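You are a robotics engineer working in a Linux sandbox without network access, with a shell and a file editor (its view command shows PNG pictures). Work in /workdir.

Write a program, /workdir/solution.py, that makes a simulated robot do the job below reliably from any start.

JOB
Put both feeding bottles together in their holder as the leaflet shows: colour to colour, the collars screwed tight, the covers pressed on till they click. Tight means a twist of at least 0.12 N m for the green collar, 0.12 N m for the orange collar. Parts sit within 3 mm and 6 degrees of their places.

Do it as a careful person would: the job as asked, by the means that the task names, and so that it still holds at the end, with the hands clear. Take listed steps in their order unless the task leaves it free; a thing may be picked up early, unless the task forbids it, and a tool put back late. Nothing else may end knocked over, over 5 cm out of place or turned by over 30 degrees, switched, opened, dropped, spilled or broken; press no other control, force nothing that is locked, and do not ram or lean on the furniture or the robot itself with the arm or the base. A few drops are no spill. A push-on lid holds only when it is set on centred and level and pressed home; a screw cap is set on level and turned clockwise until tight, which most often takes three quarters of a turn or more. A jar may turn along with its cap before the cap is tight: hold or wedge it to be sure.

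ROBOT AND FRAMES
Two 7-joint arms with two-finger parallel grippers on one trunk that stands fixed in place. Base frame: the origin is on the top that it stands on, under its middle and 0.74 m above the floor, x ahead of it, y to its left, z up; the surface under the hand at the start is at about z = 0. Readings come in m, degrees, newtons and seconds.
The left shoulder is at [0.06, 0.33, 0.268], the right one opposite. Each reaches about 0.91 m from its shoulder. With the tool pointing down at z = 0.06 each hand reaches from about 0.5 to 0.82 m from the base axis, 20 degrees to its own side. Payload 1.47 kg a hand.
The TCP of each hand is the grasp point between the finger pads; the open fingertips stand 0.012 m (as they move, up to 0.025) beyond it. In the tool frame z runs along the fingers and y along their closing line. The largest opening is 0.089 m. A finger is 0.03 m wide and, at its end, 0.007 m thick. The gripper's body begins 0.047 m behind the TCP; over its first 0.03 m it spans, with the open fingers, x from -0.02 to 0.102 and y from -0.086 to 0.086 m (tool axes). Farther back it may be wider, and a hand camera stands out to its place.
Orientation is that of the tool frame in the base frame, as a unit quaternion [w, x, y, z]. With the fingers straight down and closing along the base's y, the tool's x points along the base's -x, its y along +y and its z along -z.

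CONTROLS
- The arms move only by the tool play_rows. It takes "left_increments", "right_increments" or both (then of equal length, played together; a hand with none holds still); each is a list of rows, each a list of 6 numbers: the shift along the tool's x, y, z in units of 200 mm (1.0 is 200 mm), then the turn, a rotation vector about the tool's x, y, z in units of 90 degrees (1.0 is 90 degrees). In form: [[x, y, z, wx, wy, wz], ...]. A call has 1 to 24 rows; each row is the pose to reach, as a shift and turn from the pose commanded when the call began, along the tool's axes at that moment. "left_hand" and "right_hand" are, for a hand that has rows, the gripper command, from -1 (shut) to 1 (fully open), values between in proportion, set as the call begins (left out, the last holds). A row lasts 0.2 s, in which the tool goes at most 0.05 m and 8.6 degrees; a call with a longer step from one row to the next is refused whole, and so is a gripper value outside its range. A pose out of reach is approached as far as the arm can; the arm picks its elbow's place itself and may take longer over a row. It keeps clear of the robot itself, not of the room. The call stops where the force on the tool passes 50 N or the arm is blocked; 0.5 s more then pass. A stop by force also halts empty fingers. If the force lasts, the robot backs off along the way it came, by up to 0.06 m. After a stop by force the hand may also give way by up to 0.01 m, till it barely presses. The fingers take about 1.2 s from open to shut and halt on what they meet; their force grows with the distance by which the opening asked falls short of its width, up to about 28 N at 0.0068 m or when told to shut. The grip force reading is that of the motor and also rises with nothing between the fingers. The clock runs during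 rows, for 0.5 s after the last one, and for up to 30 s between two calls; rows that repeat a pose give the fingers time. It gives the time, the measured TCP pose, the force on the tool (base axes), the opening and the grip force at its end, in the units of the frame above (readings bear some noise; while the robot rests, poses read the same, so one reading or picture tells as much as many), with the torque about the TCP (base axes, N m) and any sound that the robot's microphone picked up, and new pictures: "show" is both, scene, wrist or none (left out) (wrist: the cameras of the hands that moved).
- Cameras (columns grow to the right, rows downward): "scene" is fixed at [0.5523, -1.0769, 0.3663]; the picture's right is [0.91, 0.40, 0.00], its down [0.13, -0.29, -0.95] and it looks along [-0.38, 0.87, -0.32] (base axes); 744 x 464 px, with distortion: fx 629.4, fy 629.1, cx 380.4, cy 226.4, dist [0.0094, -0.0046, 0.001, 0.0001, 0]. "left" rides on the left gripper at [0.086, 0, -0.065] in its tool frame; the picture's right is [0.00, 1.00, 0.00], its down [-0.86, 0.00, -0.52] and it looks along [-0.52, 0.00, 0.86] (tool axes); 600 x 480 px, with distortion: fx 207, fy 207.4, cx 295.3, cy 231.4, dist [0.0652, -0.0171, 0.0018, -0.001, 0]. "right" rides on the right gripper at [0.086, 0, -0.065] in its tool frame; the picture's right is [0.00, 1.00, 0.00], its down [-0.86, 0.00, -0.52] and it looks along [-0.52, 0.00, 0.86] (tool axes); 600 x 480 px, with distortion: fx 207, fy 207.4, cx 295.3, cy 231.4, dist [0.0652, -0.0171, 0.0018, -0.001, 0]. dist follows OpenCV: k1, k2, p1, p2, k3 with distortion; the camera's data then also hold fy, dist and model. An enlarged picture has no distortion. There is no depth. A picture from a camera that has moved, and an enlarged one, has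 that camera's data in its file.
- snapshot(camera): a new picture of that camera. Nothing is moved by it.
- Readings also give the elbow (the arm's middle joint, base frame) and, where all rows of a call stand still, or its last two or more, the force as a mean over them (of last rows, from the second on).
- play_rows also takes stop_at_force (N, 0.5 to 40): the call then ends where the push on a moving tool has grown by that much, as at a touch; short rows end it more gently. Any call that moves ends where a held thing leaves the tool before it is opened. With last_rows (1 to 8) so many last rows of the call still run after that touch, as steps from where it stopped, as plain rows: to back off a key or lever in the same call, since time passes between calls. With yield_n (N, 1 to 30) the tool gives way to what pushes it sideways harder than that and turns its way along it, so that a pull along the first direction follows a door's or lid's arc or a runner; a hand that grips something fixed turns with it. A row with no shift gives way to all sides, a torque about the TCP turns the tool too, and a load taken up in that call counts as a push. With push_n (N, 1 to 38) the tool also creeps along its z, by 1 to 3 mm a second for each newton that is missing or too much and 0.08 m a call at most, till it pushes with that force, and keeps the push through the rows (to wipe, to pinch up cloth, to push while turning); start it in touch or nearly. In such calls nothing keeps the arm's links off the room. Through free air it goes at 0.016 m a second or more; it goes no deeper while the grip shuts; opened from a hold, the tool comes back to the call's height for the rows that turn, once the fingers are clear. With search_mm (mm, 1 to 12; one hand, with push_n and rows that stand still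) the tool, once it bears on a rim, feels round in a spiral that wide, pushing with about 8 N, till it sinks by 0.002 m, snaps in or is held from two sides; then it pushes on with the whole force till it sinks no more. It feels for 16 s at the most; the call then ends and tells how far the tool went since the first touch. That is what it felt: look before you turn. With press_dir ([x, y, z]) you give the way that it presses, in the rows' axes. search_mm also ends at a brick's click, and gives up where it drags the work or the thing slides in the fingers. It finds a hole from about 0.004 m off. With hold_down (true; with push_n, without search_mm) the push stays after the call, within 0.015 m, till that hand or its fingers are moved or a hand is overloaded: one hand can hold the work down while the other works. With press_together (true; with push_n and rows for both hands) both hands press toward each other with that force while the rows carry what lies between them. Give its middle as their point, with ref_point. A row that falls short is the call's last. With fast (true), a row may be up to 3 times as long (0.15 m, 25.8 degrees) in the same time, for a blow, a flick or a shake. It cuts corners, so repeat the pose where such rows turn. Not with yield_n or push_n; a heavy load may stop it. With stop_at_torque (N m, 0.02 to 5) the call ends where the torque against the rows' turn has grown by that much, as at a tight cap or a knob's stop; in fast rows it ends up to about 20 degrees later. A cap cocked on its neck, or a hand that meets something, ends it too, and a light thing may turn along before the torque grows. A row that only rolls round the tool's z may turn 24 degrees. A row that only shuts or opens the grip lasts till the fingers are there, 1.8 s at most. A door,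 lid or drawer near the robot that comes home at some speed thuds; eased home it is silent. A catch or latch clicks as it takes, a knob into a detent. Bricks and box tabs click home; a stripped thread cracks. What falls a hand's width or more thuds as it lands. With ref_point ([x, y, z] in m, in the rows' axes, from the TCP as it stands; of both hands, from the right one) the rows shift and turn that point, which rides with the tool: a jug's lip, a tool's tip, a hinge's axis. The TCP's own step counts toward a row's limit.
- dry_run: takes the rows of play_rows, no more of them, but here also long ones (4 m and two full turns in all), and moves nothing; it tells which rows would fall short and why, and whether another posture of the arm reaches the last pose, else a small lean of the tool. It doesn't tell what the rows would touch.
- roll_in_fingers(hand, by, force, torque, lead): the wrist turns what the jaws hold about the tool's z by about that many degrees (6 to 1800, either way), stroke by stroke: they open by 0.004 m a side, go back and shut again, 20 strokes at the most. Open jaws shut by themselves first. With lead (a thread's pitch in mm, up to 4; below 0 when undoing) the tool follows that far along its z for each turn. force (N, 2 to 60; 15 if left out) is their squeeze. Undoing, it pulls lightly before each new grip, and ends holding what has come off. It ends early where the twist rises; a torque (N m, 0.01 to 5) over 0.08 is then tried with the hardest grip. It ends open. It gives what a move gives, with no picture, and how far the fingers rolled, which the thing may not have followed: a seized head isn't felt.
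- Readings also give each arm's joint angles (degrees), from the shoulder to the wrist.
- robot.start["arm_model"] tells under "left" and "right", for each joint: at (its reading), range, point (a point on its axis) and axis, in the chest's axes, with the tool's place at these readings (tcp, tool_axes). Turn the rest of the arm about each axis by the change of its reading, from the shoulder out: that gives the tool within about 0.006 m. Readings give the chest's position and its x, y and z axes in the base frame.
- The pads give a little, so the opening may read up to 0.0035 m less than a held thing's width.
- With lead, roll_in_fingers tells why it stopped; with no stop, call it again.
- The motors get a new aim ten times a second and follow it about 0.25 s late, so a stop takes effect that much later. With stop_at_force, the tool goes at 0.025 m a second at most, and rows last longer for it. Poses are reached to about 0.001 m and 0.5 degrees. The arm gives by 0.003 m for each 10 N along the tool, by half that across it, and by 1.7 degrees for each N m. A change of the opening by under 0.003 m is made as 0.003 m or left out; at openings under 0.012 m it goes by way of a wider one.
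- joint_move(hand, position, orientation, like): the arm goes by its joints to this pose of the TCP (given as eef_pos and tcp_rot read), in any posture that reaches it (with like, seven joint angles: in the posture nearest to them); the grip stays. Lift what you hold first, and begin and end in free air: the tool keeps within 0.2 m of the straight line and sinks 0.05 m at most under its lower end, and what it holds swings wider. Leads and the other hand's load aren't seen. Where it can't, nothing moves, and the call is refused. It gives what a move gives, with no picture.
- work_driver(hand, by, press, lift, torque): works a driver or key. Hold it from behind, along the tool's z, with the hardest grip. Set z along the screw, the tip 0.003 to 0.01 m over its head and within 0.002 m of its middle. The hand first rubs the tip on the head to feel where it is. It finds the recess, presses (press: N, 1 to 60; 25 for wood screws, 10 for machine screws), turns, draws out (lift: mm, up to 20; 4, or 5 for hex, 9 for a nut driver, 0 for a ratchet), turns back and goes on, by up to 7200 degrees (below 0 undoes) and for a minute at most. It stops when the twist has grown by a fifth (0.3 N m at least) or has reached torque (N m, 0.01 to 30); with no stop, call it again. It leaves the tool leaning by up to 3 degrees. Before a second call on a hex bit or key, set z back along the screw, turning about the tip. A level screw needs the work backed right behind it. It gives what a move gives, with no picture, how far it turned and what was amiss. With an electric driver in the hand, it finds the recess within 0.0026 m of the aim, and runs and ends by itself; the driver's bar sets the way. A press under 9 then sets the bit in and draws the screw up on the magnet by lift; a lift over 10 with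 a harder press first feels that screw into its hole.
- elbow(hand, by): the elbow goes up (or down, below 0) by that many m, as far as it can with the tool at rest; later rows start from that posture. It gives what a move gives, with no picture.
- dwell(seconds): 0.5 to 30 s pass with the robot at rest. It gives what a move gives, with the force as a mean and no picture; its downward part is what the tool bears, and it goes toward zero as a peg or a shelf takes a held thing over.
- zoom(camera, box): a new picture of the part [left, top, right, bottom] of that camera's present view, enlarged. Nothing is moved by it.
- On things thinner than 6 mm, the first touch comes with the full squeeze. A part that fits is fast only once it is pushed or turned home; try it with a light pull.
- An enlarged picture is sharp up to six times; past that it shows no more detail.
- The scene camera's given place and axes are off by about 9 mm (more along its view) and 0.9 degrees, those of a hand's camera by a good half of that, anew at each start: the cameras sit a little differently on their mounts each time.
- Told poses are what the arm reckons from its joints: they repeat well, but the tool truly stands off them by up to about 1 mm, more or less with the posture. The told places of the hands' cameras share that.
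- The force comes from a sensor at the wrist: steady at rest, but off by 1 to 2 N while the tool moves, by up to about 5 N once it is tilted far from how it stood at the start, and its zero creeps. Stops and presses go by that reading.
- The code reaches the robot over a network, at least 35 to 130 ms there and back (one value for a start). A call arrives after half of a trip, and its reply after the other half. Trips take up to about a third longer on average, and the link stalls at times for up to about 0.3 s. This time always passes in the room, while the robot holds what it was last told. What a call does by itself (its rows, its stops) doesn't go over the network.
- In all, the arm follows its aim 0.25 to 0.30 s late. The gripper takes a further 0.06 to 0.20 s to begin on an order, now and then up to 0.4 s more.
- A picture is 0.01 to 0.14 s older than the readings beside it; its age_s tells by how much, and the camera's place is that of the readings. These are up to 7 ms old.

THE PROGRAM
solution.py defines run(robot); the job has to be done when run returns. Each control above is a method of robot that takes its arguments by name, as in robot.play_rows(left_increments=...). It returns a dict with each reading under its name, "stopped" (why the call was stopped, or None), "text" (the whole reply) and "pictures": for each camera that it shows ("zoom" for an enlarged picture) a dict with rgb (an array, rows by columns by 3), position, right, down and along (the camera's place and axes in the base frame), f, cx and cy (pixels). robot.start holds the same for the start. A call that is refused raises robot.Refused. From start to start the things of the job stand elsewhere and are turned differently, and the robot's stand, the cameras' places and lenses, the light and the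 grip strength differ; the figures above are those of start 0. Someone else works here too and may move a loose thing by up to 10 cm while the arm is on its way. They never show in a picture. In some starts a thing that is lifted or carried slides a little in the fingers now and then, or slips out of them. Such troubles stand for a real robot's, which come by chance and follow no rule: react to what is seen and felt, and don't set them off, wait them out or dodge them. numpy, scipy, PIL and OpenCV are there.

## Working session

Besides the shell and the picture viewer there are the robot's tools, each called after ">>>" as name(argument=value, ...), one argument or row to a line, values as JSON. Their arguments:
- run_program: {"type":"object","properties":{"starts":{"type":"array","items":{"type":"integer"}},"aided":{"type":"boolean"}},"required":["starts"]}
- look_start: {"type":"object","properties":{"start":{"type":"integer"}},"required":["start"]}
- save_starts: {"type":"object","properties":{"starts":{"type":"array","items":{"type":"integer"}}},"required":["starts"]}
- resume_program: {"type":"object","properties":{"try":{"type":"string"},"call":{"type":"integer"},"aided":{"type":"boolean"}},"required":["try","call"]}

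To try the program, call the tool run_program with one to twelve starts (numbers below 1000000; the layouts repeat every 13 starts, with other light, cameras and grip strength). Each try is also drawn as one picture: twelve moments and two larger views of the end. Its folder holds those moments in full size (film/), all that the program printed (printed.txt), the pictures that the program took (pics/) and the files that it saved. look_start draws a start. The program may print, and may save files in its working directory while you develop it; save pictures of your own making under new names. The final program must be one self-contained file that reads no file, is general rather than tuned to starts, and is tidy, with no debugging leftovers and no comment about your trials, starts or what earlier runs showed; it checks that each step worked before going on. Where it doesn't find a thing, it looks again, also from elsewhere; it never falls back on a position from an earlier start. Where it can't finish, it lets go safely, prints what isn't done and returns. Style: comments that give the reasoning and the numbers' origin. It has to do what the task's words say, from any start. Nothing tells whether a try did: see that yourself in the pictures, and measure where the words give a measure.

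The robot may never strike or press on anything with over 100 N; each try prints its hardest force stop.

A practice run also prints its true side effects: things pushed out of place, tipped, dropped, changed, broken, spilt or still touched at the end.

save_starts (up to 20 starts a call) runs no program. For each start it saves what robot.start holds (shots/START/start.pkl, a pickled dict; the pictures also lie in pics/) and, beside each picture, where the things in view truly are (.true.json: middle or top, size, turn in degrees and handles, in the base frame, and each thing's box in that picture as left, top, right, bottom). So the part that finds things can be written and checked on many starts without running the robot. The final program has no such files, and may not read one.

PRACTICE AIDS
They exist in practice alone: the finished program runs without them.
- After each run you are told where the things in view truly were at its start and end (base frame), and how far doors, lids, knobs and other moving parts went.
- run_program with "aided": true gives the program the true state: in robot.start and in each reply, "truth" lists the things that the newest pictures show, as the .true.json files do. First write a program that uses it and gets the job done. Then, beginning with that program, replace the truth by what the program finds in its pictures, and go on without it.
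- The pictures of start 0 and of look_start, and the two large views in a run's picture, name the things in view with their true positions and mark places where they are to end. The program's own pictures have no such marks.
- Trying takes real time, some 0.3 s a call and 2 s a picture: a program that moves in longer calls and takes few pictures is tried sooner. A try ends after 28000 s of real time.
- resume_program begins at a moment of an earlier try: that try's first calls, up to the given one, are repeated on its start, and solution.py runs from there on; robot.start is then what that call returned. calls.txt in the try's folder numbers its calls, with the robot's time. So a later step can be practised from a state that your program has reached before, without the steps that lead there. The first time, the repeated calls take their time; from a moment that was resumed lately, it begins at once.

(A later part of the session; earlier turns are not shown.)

```bash
cd /workdir; cat src/c_search.py src/d_arm.py
```

```text
# ---------------------------------------------------------------- finding things on the table

BASE = np.array([0.06, -0.33, 0.0])     # the right arm's foot
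MAST = np.zeros(3)
CELL = 4 * MM
GRID = np.stack(np.meshgrid(np.arange(-0.2, 0.76, CELL), np.arange(-0.8, 0.36, CELL), indexing="ij"), -1)
LEAFLET_WIDTH, LEAFLET_DEPTH, LEAFLET_HEIGHT = 0.42, 0.193, 0.265
SOCKET_PITCH = 0.11


def near_the_arm():
    """The cells within the arm's reach that the robot itself does not stand on."""
    from_base = np.linalg.norm(GRID - BASE[:2], axis=-1)
    return (from_base > 0.065) & (from_base < 0.7) & (np.linalg.norm(GRID - MAST[:2], axis=-1) > 0.06)


def table_colour(views):
    """The table fills most of the ground round the arm, so the median there is its colour."""
    ground = np.array([BASE + r * heading(a) for r in np.arange(0.1, 0.45, 0.02) for a in range(-30, 100, 3)])
    pixels = np.concatenate([sample(v.rgb, v.project(ground)[None])[0][v.sees(ground)] for v in views])
    for _ in range(3):
        colour = np.median(pixels, axis=0)
        off = np.ptp(np.log((pixels + 4) / (colour + 4)), axis=1)
        pixels = pixels[off <= np.percentile(off, 75)]
    return colour


def colour_maps(view, table):
    """For each colour how surely each pixel has it. Ratios to the table's colour cancel light and cast."""
    ratio = np.log((cv2.GaussianBlur(view.rgb, (0, 0), 0.7) + 4) / (table + 4)).astype(np.float32)
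    light = ratio[..., 1]
    # White things are 0.16 redder and 0.14 less blue than the table.
    red, blue = ratio[..., 0] - light - 0.16, ratio[..., 2] - light + 0.14
    burnt_out = ramp(view.rgb.min(-1), 225, 245)
    grey = np.maximum(ramp(np.hypot(red, blue), 0.15, 0.08), burnt_out)
    return {"green": ramp(np.minimum(-red, -blue), 0.02, 0.12),
            "orange": ramp(red - blue, 0.12, 0.3) * ramp(red, -0.08, 0.0),
            "blue": ramp(blue - red + 0.3 * np.minimum(light, 0.4), 0.42, 0.52),
            "grey": grey * ramp(light, -0.7, -0.4),
            "white": grey * ramp(light, -0.15, 0.15),
            "dark": ramp(light, -0.3, -0.7),
            "table": ramp(np.hypot(red + 0.16, blue - 0.14), 0.14, 0.09) * ramp(light, -0.9, -0.6)}


# What a part looks like from above: (colour, height, inner and outer radius in mm, share that is enough).
# A share of 0 means that the colour must be absent there.
def collar_marks(colour):
    return [(colour, 20, 15, 22, 0.8), ("dark", 22, 0, 10, 0.8), (colour, 11, 32, 38, 0)]


def cover_marks(colour):
    return [(colour, 42, 0, 12, 1), (colour, 15, 0, 22, 1), (colour, 20, 38, 44, 0)]


BOTTLE_MARKS = [("grey", 108, 0, 18, 0.8), ("grey", 45, 0, 24, 0.7), ("grey", 80, 40, 46, 0)]
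TEAT_MARKS = [("orange", 3, 0, 15, 0.9), ("orange", 28, 0, 5, 0.9), ("orange", 10, 24, 30, 0)]
VENT_MARKS = [("blue", 91, 0, 16, 0.9), ("blue", 91, 24, 30, 0)]
SOCKET_MARKS = [("dark", 30, 0, 22, 0.6), ("grey", 34, 27, 33, 0.8), ("dark", 34, 28, 36, 0)]


class Survey:
    """A few wide pictures, laid out on a grid over the table."""

    def __init__(self, views, table, hidden=None):
        self.views, self.hidden = views, hidden
        self.colours = [colour_maps(view, table) for view in views]
        self.layers = {}

    def layer(self, index, height):
        """Pixels of the grid lifted to that height (mm), and where the view sees it from near enough."""
        view = self.views[index]
        if (index, height) not in self.layers:
            if len(self.layers) > 30:
                self.layers.clear()
            points = np.dstack([GRID, np.full(GRID.shape[:2], height * MM)])
            coarse, eye = points[1::3, 1::3], view.camera[:3, 3]
            seen = view.sees(coarse) & (np.linalg.norm(coarse - eye, axis=-1) < 0.6)
            if self.hidden is not None:
                seen &= ~self.hidden(eye, coarse)
            seen = cv2.resize(seen.astype(np.float32), GRID.shape[1::-1], interpolation=cv2.INTER_NEAREST)
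            self.layers[index, height] = view.project(points).astype(np.float32), seen
        return self.layers[index, height]

    def share(self, index, colour_map, height, inner, outer):
        """How much of a ring round each cell has the colour in that view. Lengths are in mm."""
        pixels, seen = self.layer(index, round(height))
        line = np.arange(-15, 16) * CELL / MM
        radius = np.hypot(line, line[:, None])
        ring = ((radius >= inner) & (radius <= outer)).astype(np.float32)
        return cv2.filter2D(sample(colour_map, pixels) * seen, -1, ring / ring.sum()).clip(0, 1)

    def likeness(self, marks, foot):
        """For each cell, how much a part with these marks seems to stand there."""
        scores = []
        for index, colours in enumerate(self.colours):
            score = 1.0
            for colour, height, inner, outer, enough in marks:
                share = self.share(index, colours[colour], height + foot / MM, inner, outer)
                score = score * (np.minimum(share / enough, 1) if enough else 1 - share)
            scores.append(score)
        # The two best views count: in the others the part may be hidden.
        return np.sort(scores, axis=0)[-2:].mean(0)

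    def nearest_views(self, point):
        near = sorted(self.views, key=lambda view: apart(view.camera[:3, 3], point))
        return [view for view in near if view.sees(point[None])[0]][:2]

    def candidates(self, solid, marks, foot, allowed, count=4):
        """The likeliest places of a part as (merit, position), checked against its outline."""
        score = self.likeness(marks, foot) * allowed
        found = []
        for _ in range(count):
            cell = np.unravel_index(score.argmax(), score.shape)
            if score[cell] < 0.12:
                break
            near = self.nearest_views(at_height(GRID[cell], foot + solid.height))
            position, edges = fit_standing(near, solid, at_height(GRID[cell], foot), 0.008, self.hidden)
            found.append((score[cell] * max(edges, 0), position))
            score = score * (np.linalg.norm(GRID - GRID[cell], axis=-1) > 0.03)
        return sorted(found, key=lambda item: -item[0])

    def patches(self, colour, known, count=4):
        """Points in space where two views agree on a patch of the colour that none of the known outlines explain."""
        maps = []
        for view, colours in zip(self.views, self.colours):
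            maps.append(colours[colour].copy())
            for points in known:
                hull = cv2.convexHull(view.project(points).clip(-2000, 2000).astype(np.int32))
                cv2.fillConvexPoly(maps[-1], hull, 0)
                cv2.polylines(maps[-1], [hull], True, 0, 3)
        heights, scores = range(10, 170, 10), []
        for height in heights:
            # A colour that goes on far round the patch is the floor's or the leaflet's.
            shares = [self.share(index, colour_map, height, 0, 14)
                      * ramp(self.share(index, colour_map, height, 46, 60), 0.3, 0.15)
                      for index, colour_map in enumerate(maps)]
            # Low places come first: that is where things come to rest.
            scores.append(np.sqrt(np.sort(shares, axis=0)[-2:].prod(0)) * (1 - height / 600))
        scores, found = np.array(scores) * near_the_arm(), []
        while len(found) < count and scores.max() > 0.08:
            level, *cell = np.unravel_index(scores.argmax(), scores.shape)
            found.append(at_height(GRID[tuple(cell)], heights[level] * MM))
            scores *= np.linalg.norm(GRID - GRID[tuple(cell)], axis=-1) > 0.035
        return found

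    def greenness(self, position):
        """How much more green than orange shows on the two bands of a bottle that stands there."""
        bands = position + np.array([0.026 * heading(a) + z * UP for a in range(0, 360, 15) for z in (0.012, 0.0775)])
        return sum(sample(colours["green"] - colours["orange"], view.project(bands)[None])[0][view.sees(bands)].sum()
                   for view, colours in zip(self.views, self.colours))

    def leaflet(self):
        """The middle of the leaflet's lower edge, with y pointing away behind it: white meets the table there."""
        layers = [self.layer(index, 4) for index in range(len(self.views))]
        white = sum(sample(colours["white"], pixels) * seen for colours, (pixels, seen) in zip(self.colours, layers))
        white = white / np.maximum(sum(seen for _, seen in layers), 1)
        line = np.arange(-64, 65) * CELL
        best = -1, None
        for angle in np.arange(-120, 30, 1.5):
            along = np.abs(line[:, None] * heading(angle)[0] + line * heading(angle)[1]) - LEAFLET_WIDTH / 2
            behind = line[:, None] * heading(angle + 90)[0] + line * heading(angle + 90)[1]
            strip = ramp(np.abs(behind), 0, CELL) * ramp(np.abs(behind), 0.018, 0.014) * (along < 0.04)
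            kernel = strip * np.where((behind > 0) & (along < 0), 1, -1)
            score = cv2.filter2D(white, -1, (kernel / strip.sum()).astype(np.float32))
            cell = np.unravel_index(score.argmax(), score.shape)
            if score[cell] > best[0]:
                best = score[cell], pose_of(at_height(GRID[cell], 0), turn(angle * UP))
        return best[1]


def leaflet_hides(leaflet, eye, points):
    slope = np.degrees(np.arctan2(LEAFLET_HEIGHT, LEAFLET_DEPTH))
    to_board = np.linalg.inv(leaflet @ pose_of(np.zeros(3), turn([slope, 0, 0])))
    return ray_hits_box(apply(to_board, eye), apply(to_board, points), [-LEAFLET_WIDTH / 2, 0.005, -0.01],
                        [LEAFLET_WIDTH / 2, np.hypot(LEAFLET_HEIGHT, LEAFLET_DEPTH), 0])


def calibrate(views, solid, position):
    """How the camera truly sits, from pictures of one part taken all round it; also the rest error in m."""
    error, spread = np.eye(4), [0.01, 0.01, 0.01, 0, 0, 0]
    poses = [pose_of(fit_standing([view], solid, position, 0.022)[0]) for view in views]
    found = np.zeros(8)
    for _ in range(2):
        poses = [fit_edges([view], solid, pose, spread) for view, pose in zip(views, poses)]
        matches = [match_edges(view, solid, pose, 0.8 * MM) for view, pose in zip(views, poses)]

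        def offsets(guess):
            place = position + at_height(guess[6:] * MM, 0)
            for view, (points, pixels, normals, weights) in zip(views, matches):
                view.error = pose_of(guess[:3] * MM, turn(guess[3:6]))
                off = ((view.project(place + points) - pixels) * normals).sum(1)
                yield weights * off / view.pixels_per_metre(place) / MM

        # The data sheet's tolerances (5 mm, half a degree) hold what the pictures leave open.
        found = least_squares(lambda guess: np.r_[np.concatenate(list(offsets(guess))) / 5, guess[:3] / 20,
                                                  guess[3:6] / 2], found, loss="soft_l1", f_scale=0.1).x
        rest = max(np.median(np.abs(off)) if len(off) > 30 else np.inf for off in offsets(found)) * MM
        error = views[0].error
        poses = [pose_of(position + at_height(found[6:] * MM, 0))] * len(views)
    return error, rest


# ---------------------------------------------------------------- the arm

OPEN = 0.089
SHOULDER = BASE + 0.268 * UP
DOWN = np.diag([1.0, -1.0, -1.0])       # fingers down, the camera's side toward x


class Trouble(Exception):
    """A step did not work out; it may be tried again."""


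class Dropped(Trouble):
    """The part is no longer in the hand."""


def hand_at(position, yaw, hold):
    """The tool's pose when a frame in which it has the pose `hold` stands upright at that position."""
    return pose_of(position, turn(yaw * UP)) @ hold


def raised(pose, by):
    return pose_of(by * UP) @ pose


def difference(a, b):
    """The shift and the rotation vector (degrees) from pose a to pose b, along a's axes."""
    step = np.linalg.inv(a) @ b
    return step[:3, 3], Rotation.from_matrix(step[:3, :3]).as_rotvec(degrees=True)


def in_steps(start, poses, length, swing):
    """The straight way through the poses, cut into steps of at most that length and swing."""
    steps = []
    for pose in poses:
        shift, rotation = difference(start, pose)
        count = int(max(np.linalg.norm(shift) / length, np.linalg.norm(rotation) / swing)) + 1
        steps += [start @ pose_of(shift * i / count, turn(rotation * i / count)) for i in range(1, count + 1)]
        start = pose
    return steps


def arc(start, goal):
    """Poses on a way round the arm's foot, the wrist turning the way that keeps its last joint in range."""
    def polar(pose):
        out, yaw = pose[:3, 3] - BASE, bearing(pose[:3, 0])
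        values = [np.hypot(out[0], out[1]), wrap(bearing(out) - 45) + 45, out[2], wrap(yaw - bearing(out))]
        return np.r_[values, Rotation.from_matrix(turn(-yaw * UP) @ pose[:3, :3] @ DOWN).as_rotvec(degrees=True)]

    a, b = polar(start), polar(goal)
    swing = abs(b[1] - a[1]) + abs(b[3] - a[3])
    poses = []
    for share in np.linspace(0, 1, min(int(swing / 15) + 2, 14))[1:]:
        radius, side, z, twist, *lean = a + share * (b - a)
        # Nearer than 0.2 m to its foot the arm cannot turn the hand freely, so the way bulges outward.
        radius += max(0.2 - radius, 0) * min(3 * share, 3 - 3 * share, 1) * min(swing / 60, 1)
        poses.append(pose_of(BASE + radius * heading(side) + z * UP, turn((side + twist) * UP) @ turn(lean) @ DOWN))
    return poses


class Arm:
    """The right arm, which does all the work, and its camera."""

    def __init__(self, robot):
        self.robot, self.state = robot, robot.start
        self.lens = robot.start["pictures"]["right"]
        self.camera_error = np.eye(4)
        self.clicks = 0         # how many the microphone has picked up

    def call(self, control, **arguments):
        try:
            reply = getattr(self.robot, control)(**arguments)
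        except self.robot.Refused as refusal:
            raise Trouble(f"{control} was refused: {refusal}") from None
        if "right_eef_pos" in reply:
            self.state = reply
        self.clicks += any(word in str(reply.get("heard")) for word in ("snap", "click"))
        if "left the tool" in (reply.get("stopped") or ""):
            raise Dropped("the part slipped out of the fingers")
        return reply

    def pose(self, hand="right"):
        w, x, y, z = self.state[hand + "_tcp_rot"]
        return pose_of(self.state[hand + "_eef_pos"], Rotation.from_quat([x, y, z, w]).as_matrix())

    @property
    def opening(self):
        return self.state["right_width"]

    def rows(self, poses, hand="right"):
        steps = (difference(self.pose(hand), pose) for pose in poses)
        return [np.r_[shift / 0.2, rotation / 90].tolist() for shift, rotation in steps]

    def reaches(self, poses):
        # A dry run takes 24 rows; the first ones, high up in the air, are thinned out if need be.
        while len(poses) > 24:
            poses = poses[1:8:2] + poses[8:]
        try:
            return "fall short" not in self.call("dry_run", right_increments=self.rows(poses))["text"]
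        except Trouble:
            return False

    def play(self, poses, length=0.045, swing=8.0, **options):
        """Moves through the poses until something stops the arm; returns the last reply."""
        steps = in_steps(self.pose(), poses, length, swing)
        if options.get("fast"):
            steps.append(steps[-1])
        while True:
            reply = self.call("play_rows", right_increments=self.rows(steps[:22]), **options)
            steps = steps[22:]
            if reply["stopped"] or not steps:
                return reply
            steps = in_steps(self.pose(), steps[:1], length, swing) + steps[1:]

    def move(self, poses, opening=None, **options):
        """A move through free air, which has to arrive."""
        if opening is not None:
            options["right_hand"] = 2 * opening / OPEN - 1
        if options.get("fast"):
            options.update(length=0.07, swing=16.0)
        reply = self.play(poses, **options)
        shift, rotation = difference(self.pose(), poses[-1])
        if reply["stopped"] or np.linalg.norm(shift) > 0.004 or np.linalg.norm(rotation) > 2.5:
            raise Trouble(f"the arm did not arrive ({reply['stopped'] or 'out of reach'})")

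    def lift(self, by):
        self.play([raised(self.pose(), by)], length=0.025)

    def push_down(self, force, poses=None, **options):
        """Presses straight down with that force, standing still or moving through the poses."""
        rows = [[0] * 6] * 12 if poses is None else self.rows(poses)
        return self.call("play_rows", right_increments=rows, push_n=force, press_dir=(-self.pose()[2, :3]).tolist(),
                         **options)

    def grip(self, opening):
        return self.call("play_rows", right_increments=[[0] * 6], right_hand=2 * opening / OPEN - 1)

    def look(self):
        return View(self.call("snapshot", camera="right")["pictures"]["right"], self.camera_error, self.opening)

    def look_closely(self, point, size):
        """An enlarged picture that shows a ball of that diameter round the point."""
        camera = self.pose() @ MOUNT
        wide = View(dict(self.lens, position=camera[:3, 3], right=camera[:3, 0], down=camera[:3, 1],
                         along=camera[:3, 2]), self.camera_error, self.opening)
        whole = np.array(wide.rgb.shape[1::-1])
        half = whole / 2 * np.clip(size * wide.pixels_per_metre(point) / whole[1], 1 / 6, 1)
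        middle = np.clip(wide.project(point), half, whole - half)
        reply = self.call("zoom", camera="right", box=[int(v) for v in np.r_[middle - half, middle + half]])
        return View(reply["pictures"]["zoom"], self.camera_error, self.opening)


def hand_points(opening):
    """Points on the hand's skin in the tool frame, from the data sheet and from side views of it."""
    pad, tip = opening / 2, fingertip(opening)
    finger = [(pad, tip), (pad + 0.007, tip), (pad + 0.011, tip - 0.015), (pad + 0.015, tip - 0.03),
              (pad + 0.024, tip - 0.045), (pad + 0.042, tip - 0.06), (pad + 0.042, tip - 0.085)]
    points = [(x, side * y, z) for y, z in finger for x in (-0.015, 0, 0.015) for side in (-1, 1)]
    slices = [(-0.022, 0.022, 0.05, -0.047), (-0.032, 0.032, 0.052, -0.08),         # body
              (-0.04, 0.04, 0.052, -0.12), (-0.045, 0.045, 0.045, -0.17), (-0.06, 0.06, 0.06, -0.23),
              (0.07, 0.09, 0.018, -0.047), (0.065, 0.102, 0.018, -0.058),           # camera and its stick
              (0.04, 0.102, 0.018, -0.082),
              (-0.065, -0.035, 0.02, -0.07), (-0.065, -0.035, 0.02, -0.12)]         # box at the back
    for back, front, half, z in slices:
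        points += [(x, y, z) for x in np.linspace(back, front, 4) for y in np.linspace(-half, half, int(half / 0.008) + 1)]
    return np.array(points)


def wrist_centre(pose):
    """Where the fifth and sixth joints meet: 0.247 m behind the TCP and 76 mm off its axis, toward the arm's foot."""
    along, middle = pose[:3, 2], apply(pose, -0.247 * UP)
    inward = unit(at_height(BASE - middle, 0))
    return middle + 0.076 * unit(inward - (inward @ along) * along)


def is_cramped(pose):
    """With the wrist 0.134 m from the shoulder the elbow is at its end; nearer in, moves are apt to stick."""
    return np.linalg.norm(wrist_centre(pose) - SHOULDER) < 0.143
```

```bash
cd /workdir; cat src/e_room.py src/f_look.py
```

```text
# ---------------------------------------------------------------- the things and the room they take

class Kind:
    """What all parts of one kind share. Lengths are given in mm; heights on the part count from its foot."""

    def __init__(self, name, solid, marks, colour=None, anchors=(), lying=90, topples=0, **lengths):
        self.name, self.solid = name, solid
        self.marks = marks                          # for a bottle's colour, how it looks from above
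        self.colour = colour                        # its own colour, where that is not the bottle's
        self.anchors = np.array(anchors) * MM       # heights round which that colour gathers
        self.lying = lying                          # its tilt when it lies on its side
        self.topples = topples                      # a tilt from which it surely falls back on its foot
        self.foot = lengths.get("foot", 0) * MM     # height of its foot where it waits
        self.seat = lengths.get("seat", 0) * MM     # height of its foot once it is set on
        self.tips = lengths.get("tips", 0) * MM     # how far down the fingertips go on it
        self.width = lengths.get("width", 0) * MM   # the opening read when it is held there
        self.waist = lengths.get("waist", 0) * MM   # where it is taken when it does not stand
        self.gives = lengths.get("gives", 0) * MM   # a soft part is squeezed by only so much

    def hold(self, lean):
        """The tool's pose in the part's frame. When it leans, the fingertips' low corner keeps their height."""
        sine = np.sin(np.radians(lean))
        tips = pose_of([-0.018 * sine, 0, self.tips + 0.015 * sine], turn([0, lean, 0]) @ DOWN)
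        return tips @ pose_of([0, 0, -fingertip(self.width)])

    def side_hold(self, lean):
        """The same for a part taken across its waist, at any angle to its axis."""
        beyond = 0.012 if self.solid.radius > 0.025 else 0.007
        tips = pose_of(self.waist * UP, turn([0, lean, 0]) @ DOWN) @ pose_of(beyond * UP)
        return tips @ pose_of([0, 0, -fingertip(2 * self.solid.radius)])


# Seats add up from the socket's floor at 8 mm. `topples` is about half the angle at which a part balances.
SOCKETS = Kind("socket", SOCKET, lambda colour: SOCKET_MARKS)
BOTTLES = Kind("bottle", BOTTLE, lambda colour: BOTTLE_MARKS, anchors=(12, 78), topples=6,
               seat=8, tips=56, width=51.5, waist=60)
VENTS = Kind("vent tube", VENT, lambda colour: VENT_MARKS, "blue", anchors=(86,), lying=81,
             foot=8, seat=32, tips=78, width=34.5, waist=89.5)
TEATS = Kind("teat", TEAT, lambda colour: TEAT_MARKS, "orange", anchors=(12,), lying=109, topples=32,
             seat=123, tips=4.2, width=24, waist=2, gives=3.5)
COLLARS = Kind("collar", COLLAR, collar_marks, anchors=(11,), topples=36, seat=115, tips=3, width=45.5, waist=8)
COVERS = Kind("cover", COVER, cover_marks, anchors=(21,), lying=97, topples=26,
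              seat=128, tips=3, width=46, waist=7, gives=4)
STEPS = (BOTTLES, VENTS, TEATS, COLLARS, COVERS)
COLOURS = ("green", "orange")
RIM, COLLAR_TIGHT, COVER_HOME = 0.120, 0.110, 0.126
THREAD_PITCH, THREAD_TURNS = 0.003, 540


class Part:
    def __init__(self, kind, colour):
        self.kind, self.colour, self.solid = kind, colour, kind.solid
        self.pose = None                # None while its place is unknown or it is in the hand
        self.placed = kind is SOCKETS
        self.astray = False             # it may have fallen, so it need not be standing
        self.left_at = None             # where the hand let go of it, until it has been seen there
        self.turned = 0                 # how far a collar has been screwed on
        self.fastened = False

    def __str__(self):
        if self.kind in (SOCKETS, VENTS, TEATS):
            return f"{self.kind.name} of the {self.colour} bottle"
        return f"{self.colour} {self.kind.name}"

    @property
    def position(self):
        return self.pose[:3, 3]

    @property
    def done(self):
        return self.fastened if self.kind in (COLLARS, COVERS) else self.placed

    @property
    def hue(self):
        return self.kind.colour or self.colour

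    @property
    def visible_solid(self):
        """Socket and bottle hide the lower end of what stands in them."""
        covered = {BOTTLES: 30, VENTS: 87}
        return self.solid.upper(covered[self.kind]) if self.placed and self.kind in covered else self.solid

    def posts(self):
        """Upright cylinders (x, y, radius, top) that together contain the part."""
        profile = self.solid.profile
        if tilt_of(self.pose) < 5:
            return [(*self.position[:2], r, self.position[2] + z) for r, z in profile[1:]]
        heights = np.linspace(0, self.solid.height, int(self.solid.height / 0.008))
        radii = np.interp(heights, profile[:, 1], profile[:, 0]) + 0.002
        return [(x, y, r, z + r) for (x, y, z), r in zip(apply(self.pose, heights[:, None] * UP), radii)]


class Room:
    """Where everything stands, as far as it is known."""

    def __init__(self):
        self.parts = {(kind, colour): Part(kind, colour) for kind in (SOCKETS, *STEPS) for colour in COLOURS}
        self.leaflet = None
        self.pegs = []          # of the drying stand

    def standing(self, but=()):
        return [part for part in self.parts.values() if part.pose is not None and part not in but]

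    def stack(self, colour):
        """The socket of that colour's bottle and what is on it, from the bottom up."""
        return [part for part in self.parts.values() if part.colour == colour and part.placed]

    def move_stack(self, colour, position):
        for part in self.stack(colour):
            part.pose = pose_of(at_height(position, 0 if part.pose is None else part.position[2]))

    def clearance(self, points, but=()):
        """How near the points come to any thing (a lower bound)."""
        posts = [post for part in self.standing(but) for post in part.posts()] + [(*BASE[:2], 0.05, 0.2)]
        posts += [(*peg[:2], radius, top) for peg in self.pegs for radius, top in ((0.008, 0.044), (0.036, 0.008))]
        sockets = [part.position for part in self.standing(but) if part.kind is SOCKETS]
        if len(sockets) == 2:
            posts += [(*place[:2], 0.046, 0.008) for place in np.linspace(*sockets, 5)]
        posts, points = np.array(posts), points.reshape(-1, 3)
        off = np.hypot(points[:, :1] - posts[:, 0], points[:, 1:2] - posts[:, 1]) - posts[:, 2]
        nearest = np.maximum(off, points[:, 2:] - posts[:, 3]).min()
        if self.leaflet is not None:
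            # The leaflet's place is known to about 8 mm across its edge and 20 mm along it.
            x, y, z = apply(np.linalg.inv(self.leaflet), points).T
            before = (LEAFLET_DEPTH * z - LEAFLET_HEIGHT * y) / np.hypot(LEAFLET_DEPTH, LEAFLET_HEIGHT)
            sides = [np.abs(x) - LEAFLET_WIDTH / 2 - 0.02, before - 0.006, y - LEAFLET_DEPTH - 0.02, z - LEAFLET_HEIGHT]
            nearest = min(nearest, np.max(sides, axis=0).min())
        return nearest

    def hides(self, eye, points, but=()):
        hidden = leaflet_hides(self.leaflet, eye, points)
        middle = points.mean(0) if len(points) else eye
        for part in self.standing(but):
            # Only a part near the line of sight is worth the test.
            if np.linalg.norm(np.cross(part.position - eye, unit(middle - eye))) < 0.09 + part.solid.height:
                to_part = np.linalg.inv(part.pose)
                hidden |= part.solid.hides(apply(to_part, eye), apply(to_part, points))
        return hidden


# ---------------------------------------------------------------- getting about and looking

HOVER = 0.15                            # TCP height at which the fingertips pass over a standing bottle
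LEANS = (0, 5, 10, 15, 20, 26, 32)      # close to its own foot the arm reaches only with the hand leaning outward
# Where the camera looks the table over from: distance and direction from the arm's foot, and height.
LOOKOUTS = ((0.38, -25, 0.30), (0.30, 15, 0.30), (0.28, 55, 0.30), (0.22, 90, 0.24), (0.20, 130, 0.22))
SEEN = 0.3                              # edge score that shows a part to be there: it earns about 0.6, clutter 0.15


def lookout(radius, side, z):
    return hand_at(BASE + radius * heading(side) + z * UP, side, pose_of(np.zeros(3), DOWN))


class Scout:
    """Takes the hand about without touching anything, and keeps track of where things are."""

    def __init__(self, robot):
        self.arm, self.room = Arm(robot), Room()
        self.survey = None      # the latest wide pictures
        self.held = None        # the part in the hand
        self.hold = None        # the tool's pose in that part's frame

    def swept(self, poses, opening, load=None):
        """Points of hand and wrist at these poses, and of a load given by its points in the tool frame."""
        points = hand_points(opening) if load is None else np.r_[hand_points(opening), load]
        wrist = 0.055 * np.r_[np.eye(3), -np.eye(3)]
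        return np.array([np.r_[apply(pose, points), wrist_centre(pose) + wrist] for pose in poses])

    def route(self, goal):
        """The lowest way to the goal that passes well over everything, or None."""
        start = self.arm.pose()
        load = apply(np.linalg.inv(self.hold), self.held.solid.skin) if self.held else None
        for z in np.arange(max(min(start[2, 3], goal[2, 3]), HOVER), 0.5, 0.025):
            up, over = raised(start, max(z - start[2, 3], 0)), raised(goal, max(z - goal[2, 3], 0))
            across = arc(up, over)
            points = self.swept([up] + in_steps(up, across, 0.015, 8), self.arm.opening, load)
            # Even where nothing is known to stand, someone may have put a bottle by now.
            lowest = BOTTLE.height + 0.008 if self.held and apart(start[:3, 3], goal[:3, 3]) > 0.03 else 0.02
            if self.room.clearance(points) > 0.015 and points[..., 2].min() > lowest:
                return [up] * bool(z > start[2, 3]) + across + [goal] * bool(z > goal[2, 3])
        return None

    def travel(self, goal, opening=None):
        way = self.route(goal)
        if way is None:
            raise Trouble("no free way for the arm")
        if self.held:
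            # A part is drawn out of where it stands gently, and is well clear before the way bends.
            way = in_steps(self.arm.pose(), way[:1], 0.025, 8) + way
        self.arm.move(way, opening, fast=self.held is None)

    def cost_of(self, pose, rise, opening, sight, but, margin=0.005):
        """How awkward it is to come straight down to this pose and see that point from it; None if too tight."""
        poses = [raised(pose, z) for z in np.linspace(0, rise, int(rise / 0.015) + 2)]
        twist = wrap(bearing(pose[:3, 0]) - bearing(pose[:3, 3] - BASE))
        points = self.swept(poses, opening)
        if abs(twist) > 160 or points[..., 2].min() < 0.0015:
            return None
        free = self.room.clearance(points, but)
        if free < margin:
            return None
        ring = np.array([sight + 0.02 * heading(a) for a in range(0, 360, 45)])
        blind = np.mean([self.room.hides((p @ MOUNT)[:3, 3], ring, but) for p in (poses[0], poses[-1])])
        swing = abs(wrap(bearing(pose[:3, 0]) - bearing(self.arm.pose()[:3, 0])))
        return abs(twist) / 100 + swing / 400 + max(0.02 - free, 0) / 0.005 + 4 * blind + 3 * is_cramped(pose)

    def can_reach(self, pose, rise):
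        way = self.route(raised(pose, rise))
        # A little more reach toward the arm's foot is asked for, to leave room for corrections.
        nearer = pose_of(0.005 * unit(at_height(BASE - pose[:3, 3], 0))) @ pose
        return way is not None and self.arm.reaches(way + [pose, nearer])

    def choose_yaw(self, position, hold, rise, opening, but, margin=0.005, cramped=False):
        """The best way to turn the hand for working straight down onto a place, or None."""
        side, options = bearing(position - BASE), []
        for yaw in side + np.arange(-150, 151, 15):
            pose = hand_at(position, yaw, hold)
            if cramped or not is_cramped(pose):
                cost = self.cost_of(pose, rise, opening, position + 0.02 * UP, but, margin)
                options += [(cost, yaw)] * (cost is not None)
        # Reach is best with the camera's side outward, so the least twisted of all is always among those tried.
        options = sorted(options)[:5] + sorted(sorted(options)[5:], key=lambda option: abs(option[1] - side))[:2]
        return next((yaw for _, yaw in options if self.can_reach(hand_at(position, yaw, hold), rise)), None)

    def go_home(self):
        """Up, and by the joints into the plain elbow-up posture from which everything is reached best."""
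        pose = self.arm.pose()
        self.arm.play([raised(pose, max(0.34 - pose[2, 3], 0))])
        home = lookout(0.36, -25, 0.36)
        x, y, z, w = Rotation.from_matrix(home[:3, :3]).as_quat()
        self.arm.call("joint_move", hand="right", position=home[:3, 3].tolist(), orientation=[w, x, y, z],
                      like=[-25, -20, 0, 120, 0, 80, 0])

    def park_left_arm(self):
        """Up over the leaflet and off to its own side."""
        start = self.arm.pose("left")
        way = [raised(start, 0.42 - start[2, 3]), pose_of([0.33, 0.25, 0.42], start[:3, :3])]
        self.arm.call("play_rows", left_increments=self.arm.rows(in_steps(start, way, 0.048, 8)[:24], "left"))

    # ------------------------------------------------------------ the whole table

    def look_round(self, aside=0):
        """Wide pictures from all the lookouts; `aside` shifts them, for a second opinion."""
        self.go_home()
        views = []
        for radius, side, z in LOOKOUTS:
            try:
                self.travel(lookout(radius + aside / 400, side - aside, z), None if self.held else OPEN)
            except Dropped:
                raise
            except Trouble:
                pass    # a picture from wherever the hand got to serves too
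            views.append(self.arm.look())
        self.find_all(views)

    def find_all(self, views):
        """Confirms each thing where it was, and searches the table for those that are not there."""
        room, table = self.room, table_colour(views)
        room.leaflet = Survey(views, table).leaflet()
        self.survey = survey = Survey(views, table, lambda eye, points: leaflet_hides(room.leaflet, eye, points))
        allowed = near_the_arm()

        def claim(position, radius):
            allowed[np.linalg.norm(GRID - position[:2], axis=-1) < radius + 0.012] = False

        def search(part, foot):
            found = survey.candidates(part.visible_solid, part.kind.marks(part.colour), foot, allowed, 5)
            return [item for item in found if item[0] > 0.08]

        def still_there(part):
            near = survey.nearest_views(part.position + part.solid.height * UP)
            hidden = self.hider(room.stack(part.colour) if part.placed else [part], False)
            return fit_standing(near, part.visible_solid, part.position, 0.004, hidden)[1] > SEEN

        # Once the bottles are in it, the holder is confirmed by them and found anew by what is on top of them.
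        stacks = [room.stack(colour) for colour in COLOURS]
        if not all(stack[0].pose is not None and any(map(still_there, stack[:2])) for stack in stacks):
            found = [search(stack[-1], 0 if stack[-1].pose is None else stack[-1].position[2]) for stack in stacks]
            # Green is on the left for one who faces the leaflet.
            pairs = [(a[0] + b[0], a[1], b[1]) for a in found[0] for b in found[1]
                     if abs(apart(a[1], b[1]) - SOCKET_PITCH) < 0.012
                     and (len(stacks[0]) > 1 or (b[1] - a[1]) @ room.leaflet[:3, 0] > 0)]
            for colour, position in zip(COLOURS, max(pairs, key=lambda pair: pair[0])[1:] if pairs else ()):
                room.move_stack(colour, position)
        for part in room.standing():
            if part.placed or still_there(part):
                claim(part.position, part.solid.radius)
            else:
                part.pose = None
        # The most telling looks come first, so that their places are not offered to the others.
        for kind in (COLLARS, VENTS, BOTTLES, COVERS, TEATS):
            sought = [part for part in (room.parts[kind, colour] for colour in COLOURS)
                      if part.pose is None and not (part.placed or part.astray or part is self.held)]
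            for part in sought:
                for _, position in search(part, kind.foot)[:1]:
                    part.pose = pose_of(position)
                    claim(position, part.solid.radius)
            places = [part.position for part in sought if part.pose is not None]
            if len(places) == 2 and kind in (BOTTLES, VENTS, TEATS):
                # Bottles are told apart by their bands; of two like parts each goes to the socket on its side.
                greenness = survey.greenness if kind is BOTTLES else lambda place: -place @ room.leaflet[:3, 0]
                if greenness(places[0]) < greenness(places[1]):
                    sought[0].pose, sought[1].pose = sought[1].pose, sought[0].pose
            if places and kind is VENTS:
                room.pegs = places if len(places) == 2 else room.pegs + places

    # ------------------------------------------------------------ single things

    def look_from(self, poses, point, size, but=()):
        """An enlarged picture of the point from the first of the poses that is free and has it in sight, or None."""
        ring = point + np.array([0.02 * heading(a) for a in range(0, 360, 45)])
        for pose in poses:
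            column = self.swept([raised(pose, z) for z in (0, 0.03, 0.06, 0.09)], OPEN)
            if self.room.clearance(column, but) > 0.02 and self.room.hides((pose @ MOUNT)[:3, 3], ring, but).mean() < 0.3:
                way = self.route(pose)
                if way is not None and self.arm.reaches(way):
                    self.arm.move(way, OPEN, fast=True)
                    return self.arm.look_closely(point, size)
        return None

    def calibrate_camera(self, collar):
        """Looks at a collar from all round and from near and far: only the camera's true place explains it all."""
        side, views = bearing(collar.position - BASE), []
        for twist, offset in ((110, (-0.05, 0.06, 0.22)), (110, (0, 0, 0.08)), (0, (-0.04, -0.06, 0.15)),
                              (0, (0, 0, 0.07)), (-110, (0, 0, 0.08)), (-110, (0.02, 0.03, 0.22))):
            poses = [raised(hand_at(collar.position, side + twist + more, pose_of(offset, DOWN)), higher)
                     for higher in (0, 0.07) for more in (0, 25, -25, 45, -45)]
            views.append(self.look_from(poses, collar.position + 0.011 * UP, 0.1, [collar]))
        views = [view for view in views if view is not None]
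        error, rest = calibrate(views, COLLAR, collar.position) if len(views) >= 4 else (None, np.inf)
        if rest > 0.6 * MM:
            raise Trouble("the camera could not be calibrated")
        self.arm.camera_error = error
        for view in self.survey.views:
            view.error = error
        for part in self.room.standing():
            part.pose = None
        self.find_all(self.survey.views)

    def hider(self, but, with_load=True):
        """A test for what the things in the room and the part in the hand hide from the camera."""
        def hidden(eye, points):
            result = self.room.hides(eye, points, but)
            if self.held and with_load:
                to_part = self.hold @ np.linalg.inv(self.arm.pose())
                result |= self.held.solid.hides(apply(to_part, eye), apply(to_part, points))
            return result
        return hidden

    def measure(self, part, reach=0.012):
        """Looks closely at an upright part and corrects its place. Returns by how much."""
        solid = part.visible_solid
        low = max(solid.above, 0)
        view = self.arm.look_closely(part.position + (low + solid.height) / 2 * UP,
                                     max(2 * solid.radius, solid.height - low) + 2 * reach + 0.015)
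        but = self.room.stack(part.colour) if part.placed else [part]
        position, score = fit_standing([view], solid, part.position, reach, self.hider(but))
        if score < SEEN:
            raise Trouble(f"the {part} is not where it was")
        moved = apart(position, part.position)
        if part.placed:
            self.room.move_stack(part.colour, position)
        else:
            part.pose = pose_of(position)
        return moved

    def check_stack(self, colour):
        """Looks closely at the top of a stack. If that seems to have shifted, the bottle must have gone with it."""
        stack = self.room.stack(colour)
        top, before = stack[-1], stack[-1].position.copy()
        try:
            if self.measure(top) < 0.0025 or len(stack) <= 2:
                return
            found = top.position.copy()
        except Trouble:
            if len(stack) <= 2:
                raise
            found = None
        self.room.move_stack(colour, before)
        self.measure(stack[1])
        if found is None or apart(found, stack[1].position) > 0.0025:
            top.left_at = apply(top.pose, top.kind.anchors[-1] * UP)
            top.pose, top.placed, top.astray = None, False, True
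            raise Trouble(f"the {top} does not sit right")

    def inspect(self, part, point):
        """Finds how a part lies near that point, from two sides. Returns whether it is there."""
        side = bearing(point - BASE)
        # The camera needs no place right over the part, and the arm is cramped near its foot.
        over = BASE + max(apart(point, BASE), 0.2) * heading(side) + max(point[2] + 0.16, 0.2) * UP
        views = []
        for twists in ((70, 110, 40, 150, 20), (-70, -110, -40, -150, -20), (0,)):
            poses = [hand_at(over, side + twist, pose_of(higher * UP, DOWN)) for higher in (0, 0.08) for twist in twists]
            view = self.look_from(poses, point, 1.5 * part.solid.height + 0.06) if len(views) < 2 else None
            views += [view] * (view is not None)
        pose, score = fit_any_pose(views, part.solid, part.kind.anchors, point, self.hider([part]))
        if score < SEEN:
            return False
        if tilt_of(pose) < 5:
            # Upright: on the table unless it is clearly higher.
            middle = apply(pose, part.solid.height / 2 * UP) - part.solid.height / 2 * UP
            pose = pose_of(middle if middle[2] > 0.004 else at_height(middle, 0))
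        part.pose = pose
        return True

    def search_for(self, part):
        """Finds a part that may lie anywhere and any way round, by its colour in the latest wide pictures."""
        known = [apply(other.pose, other.solid.skin) for other in self.room.standing([part])
                 if other.hue == part.hue and other.kind is not SOCKETS]
        # On its own stack it is hard to make out from afar, so that place is always looked at too.
        seat = at_height(self.room.stack(part.colour)[0].position, part.kind.seat + part.kind.anchors[-1])
        if not any(self.inspect(part, point) for point in self.survey.patches(part.hue, known) + [seat]):
            raise Trouble(f"the {part} is nowhere to be seen")
```

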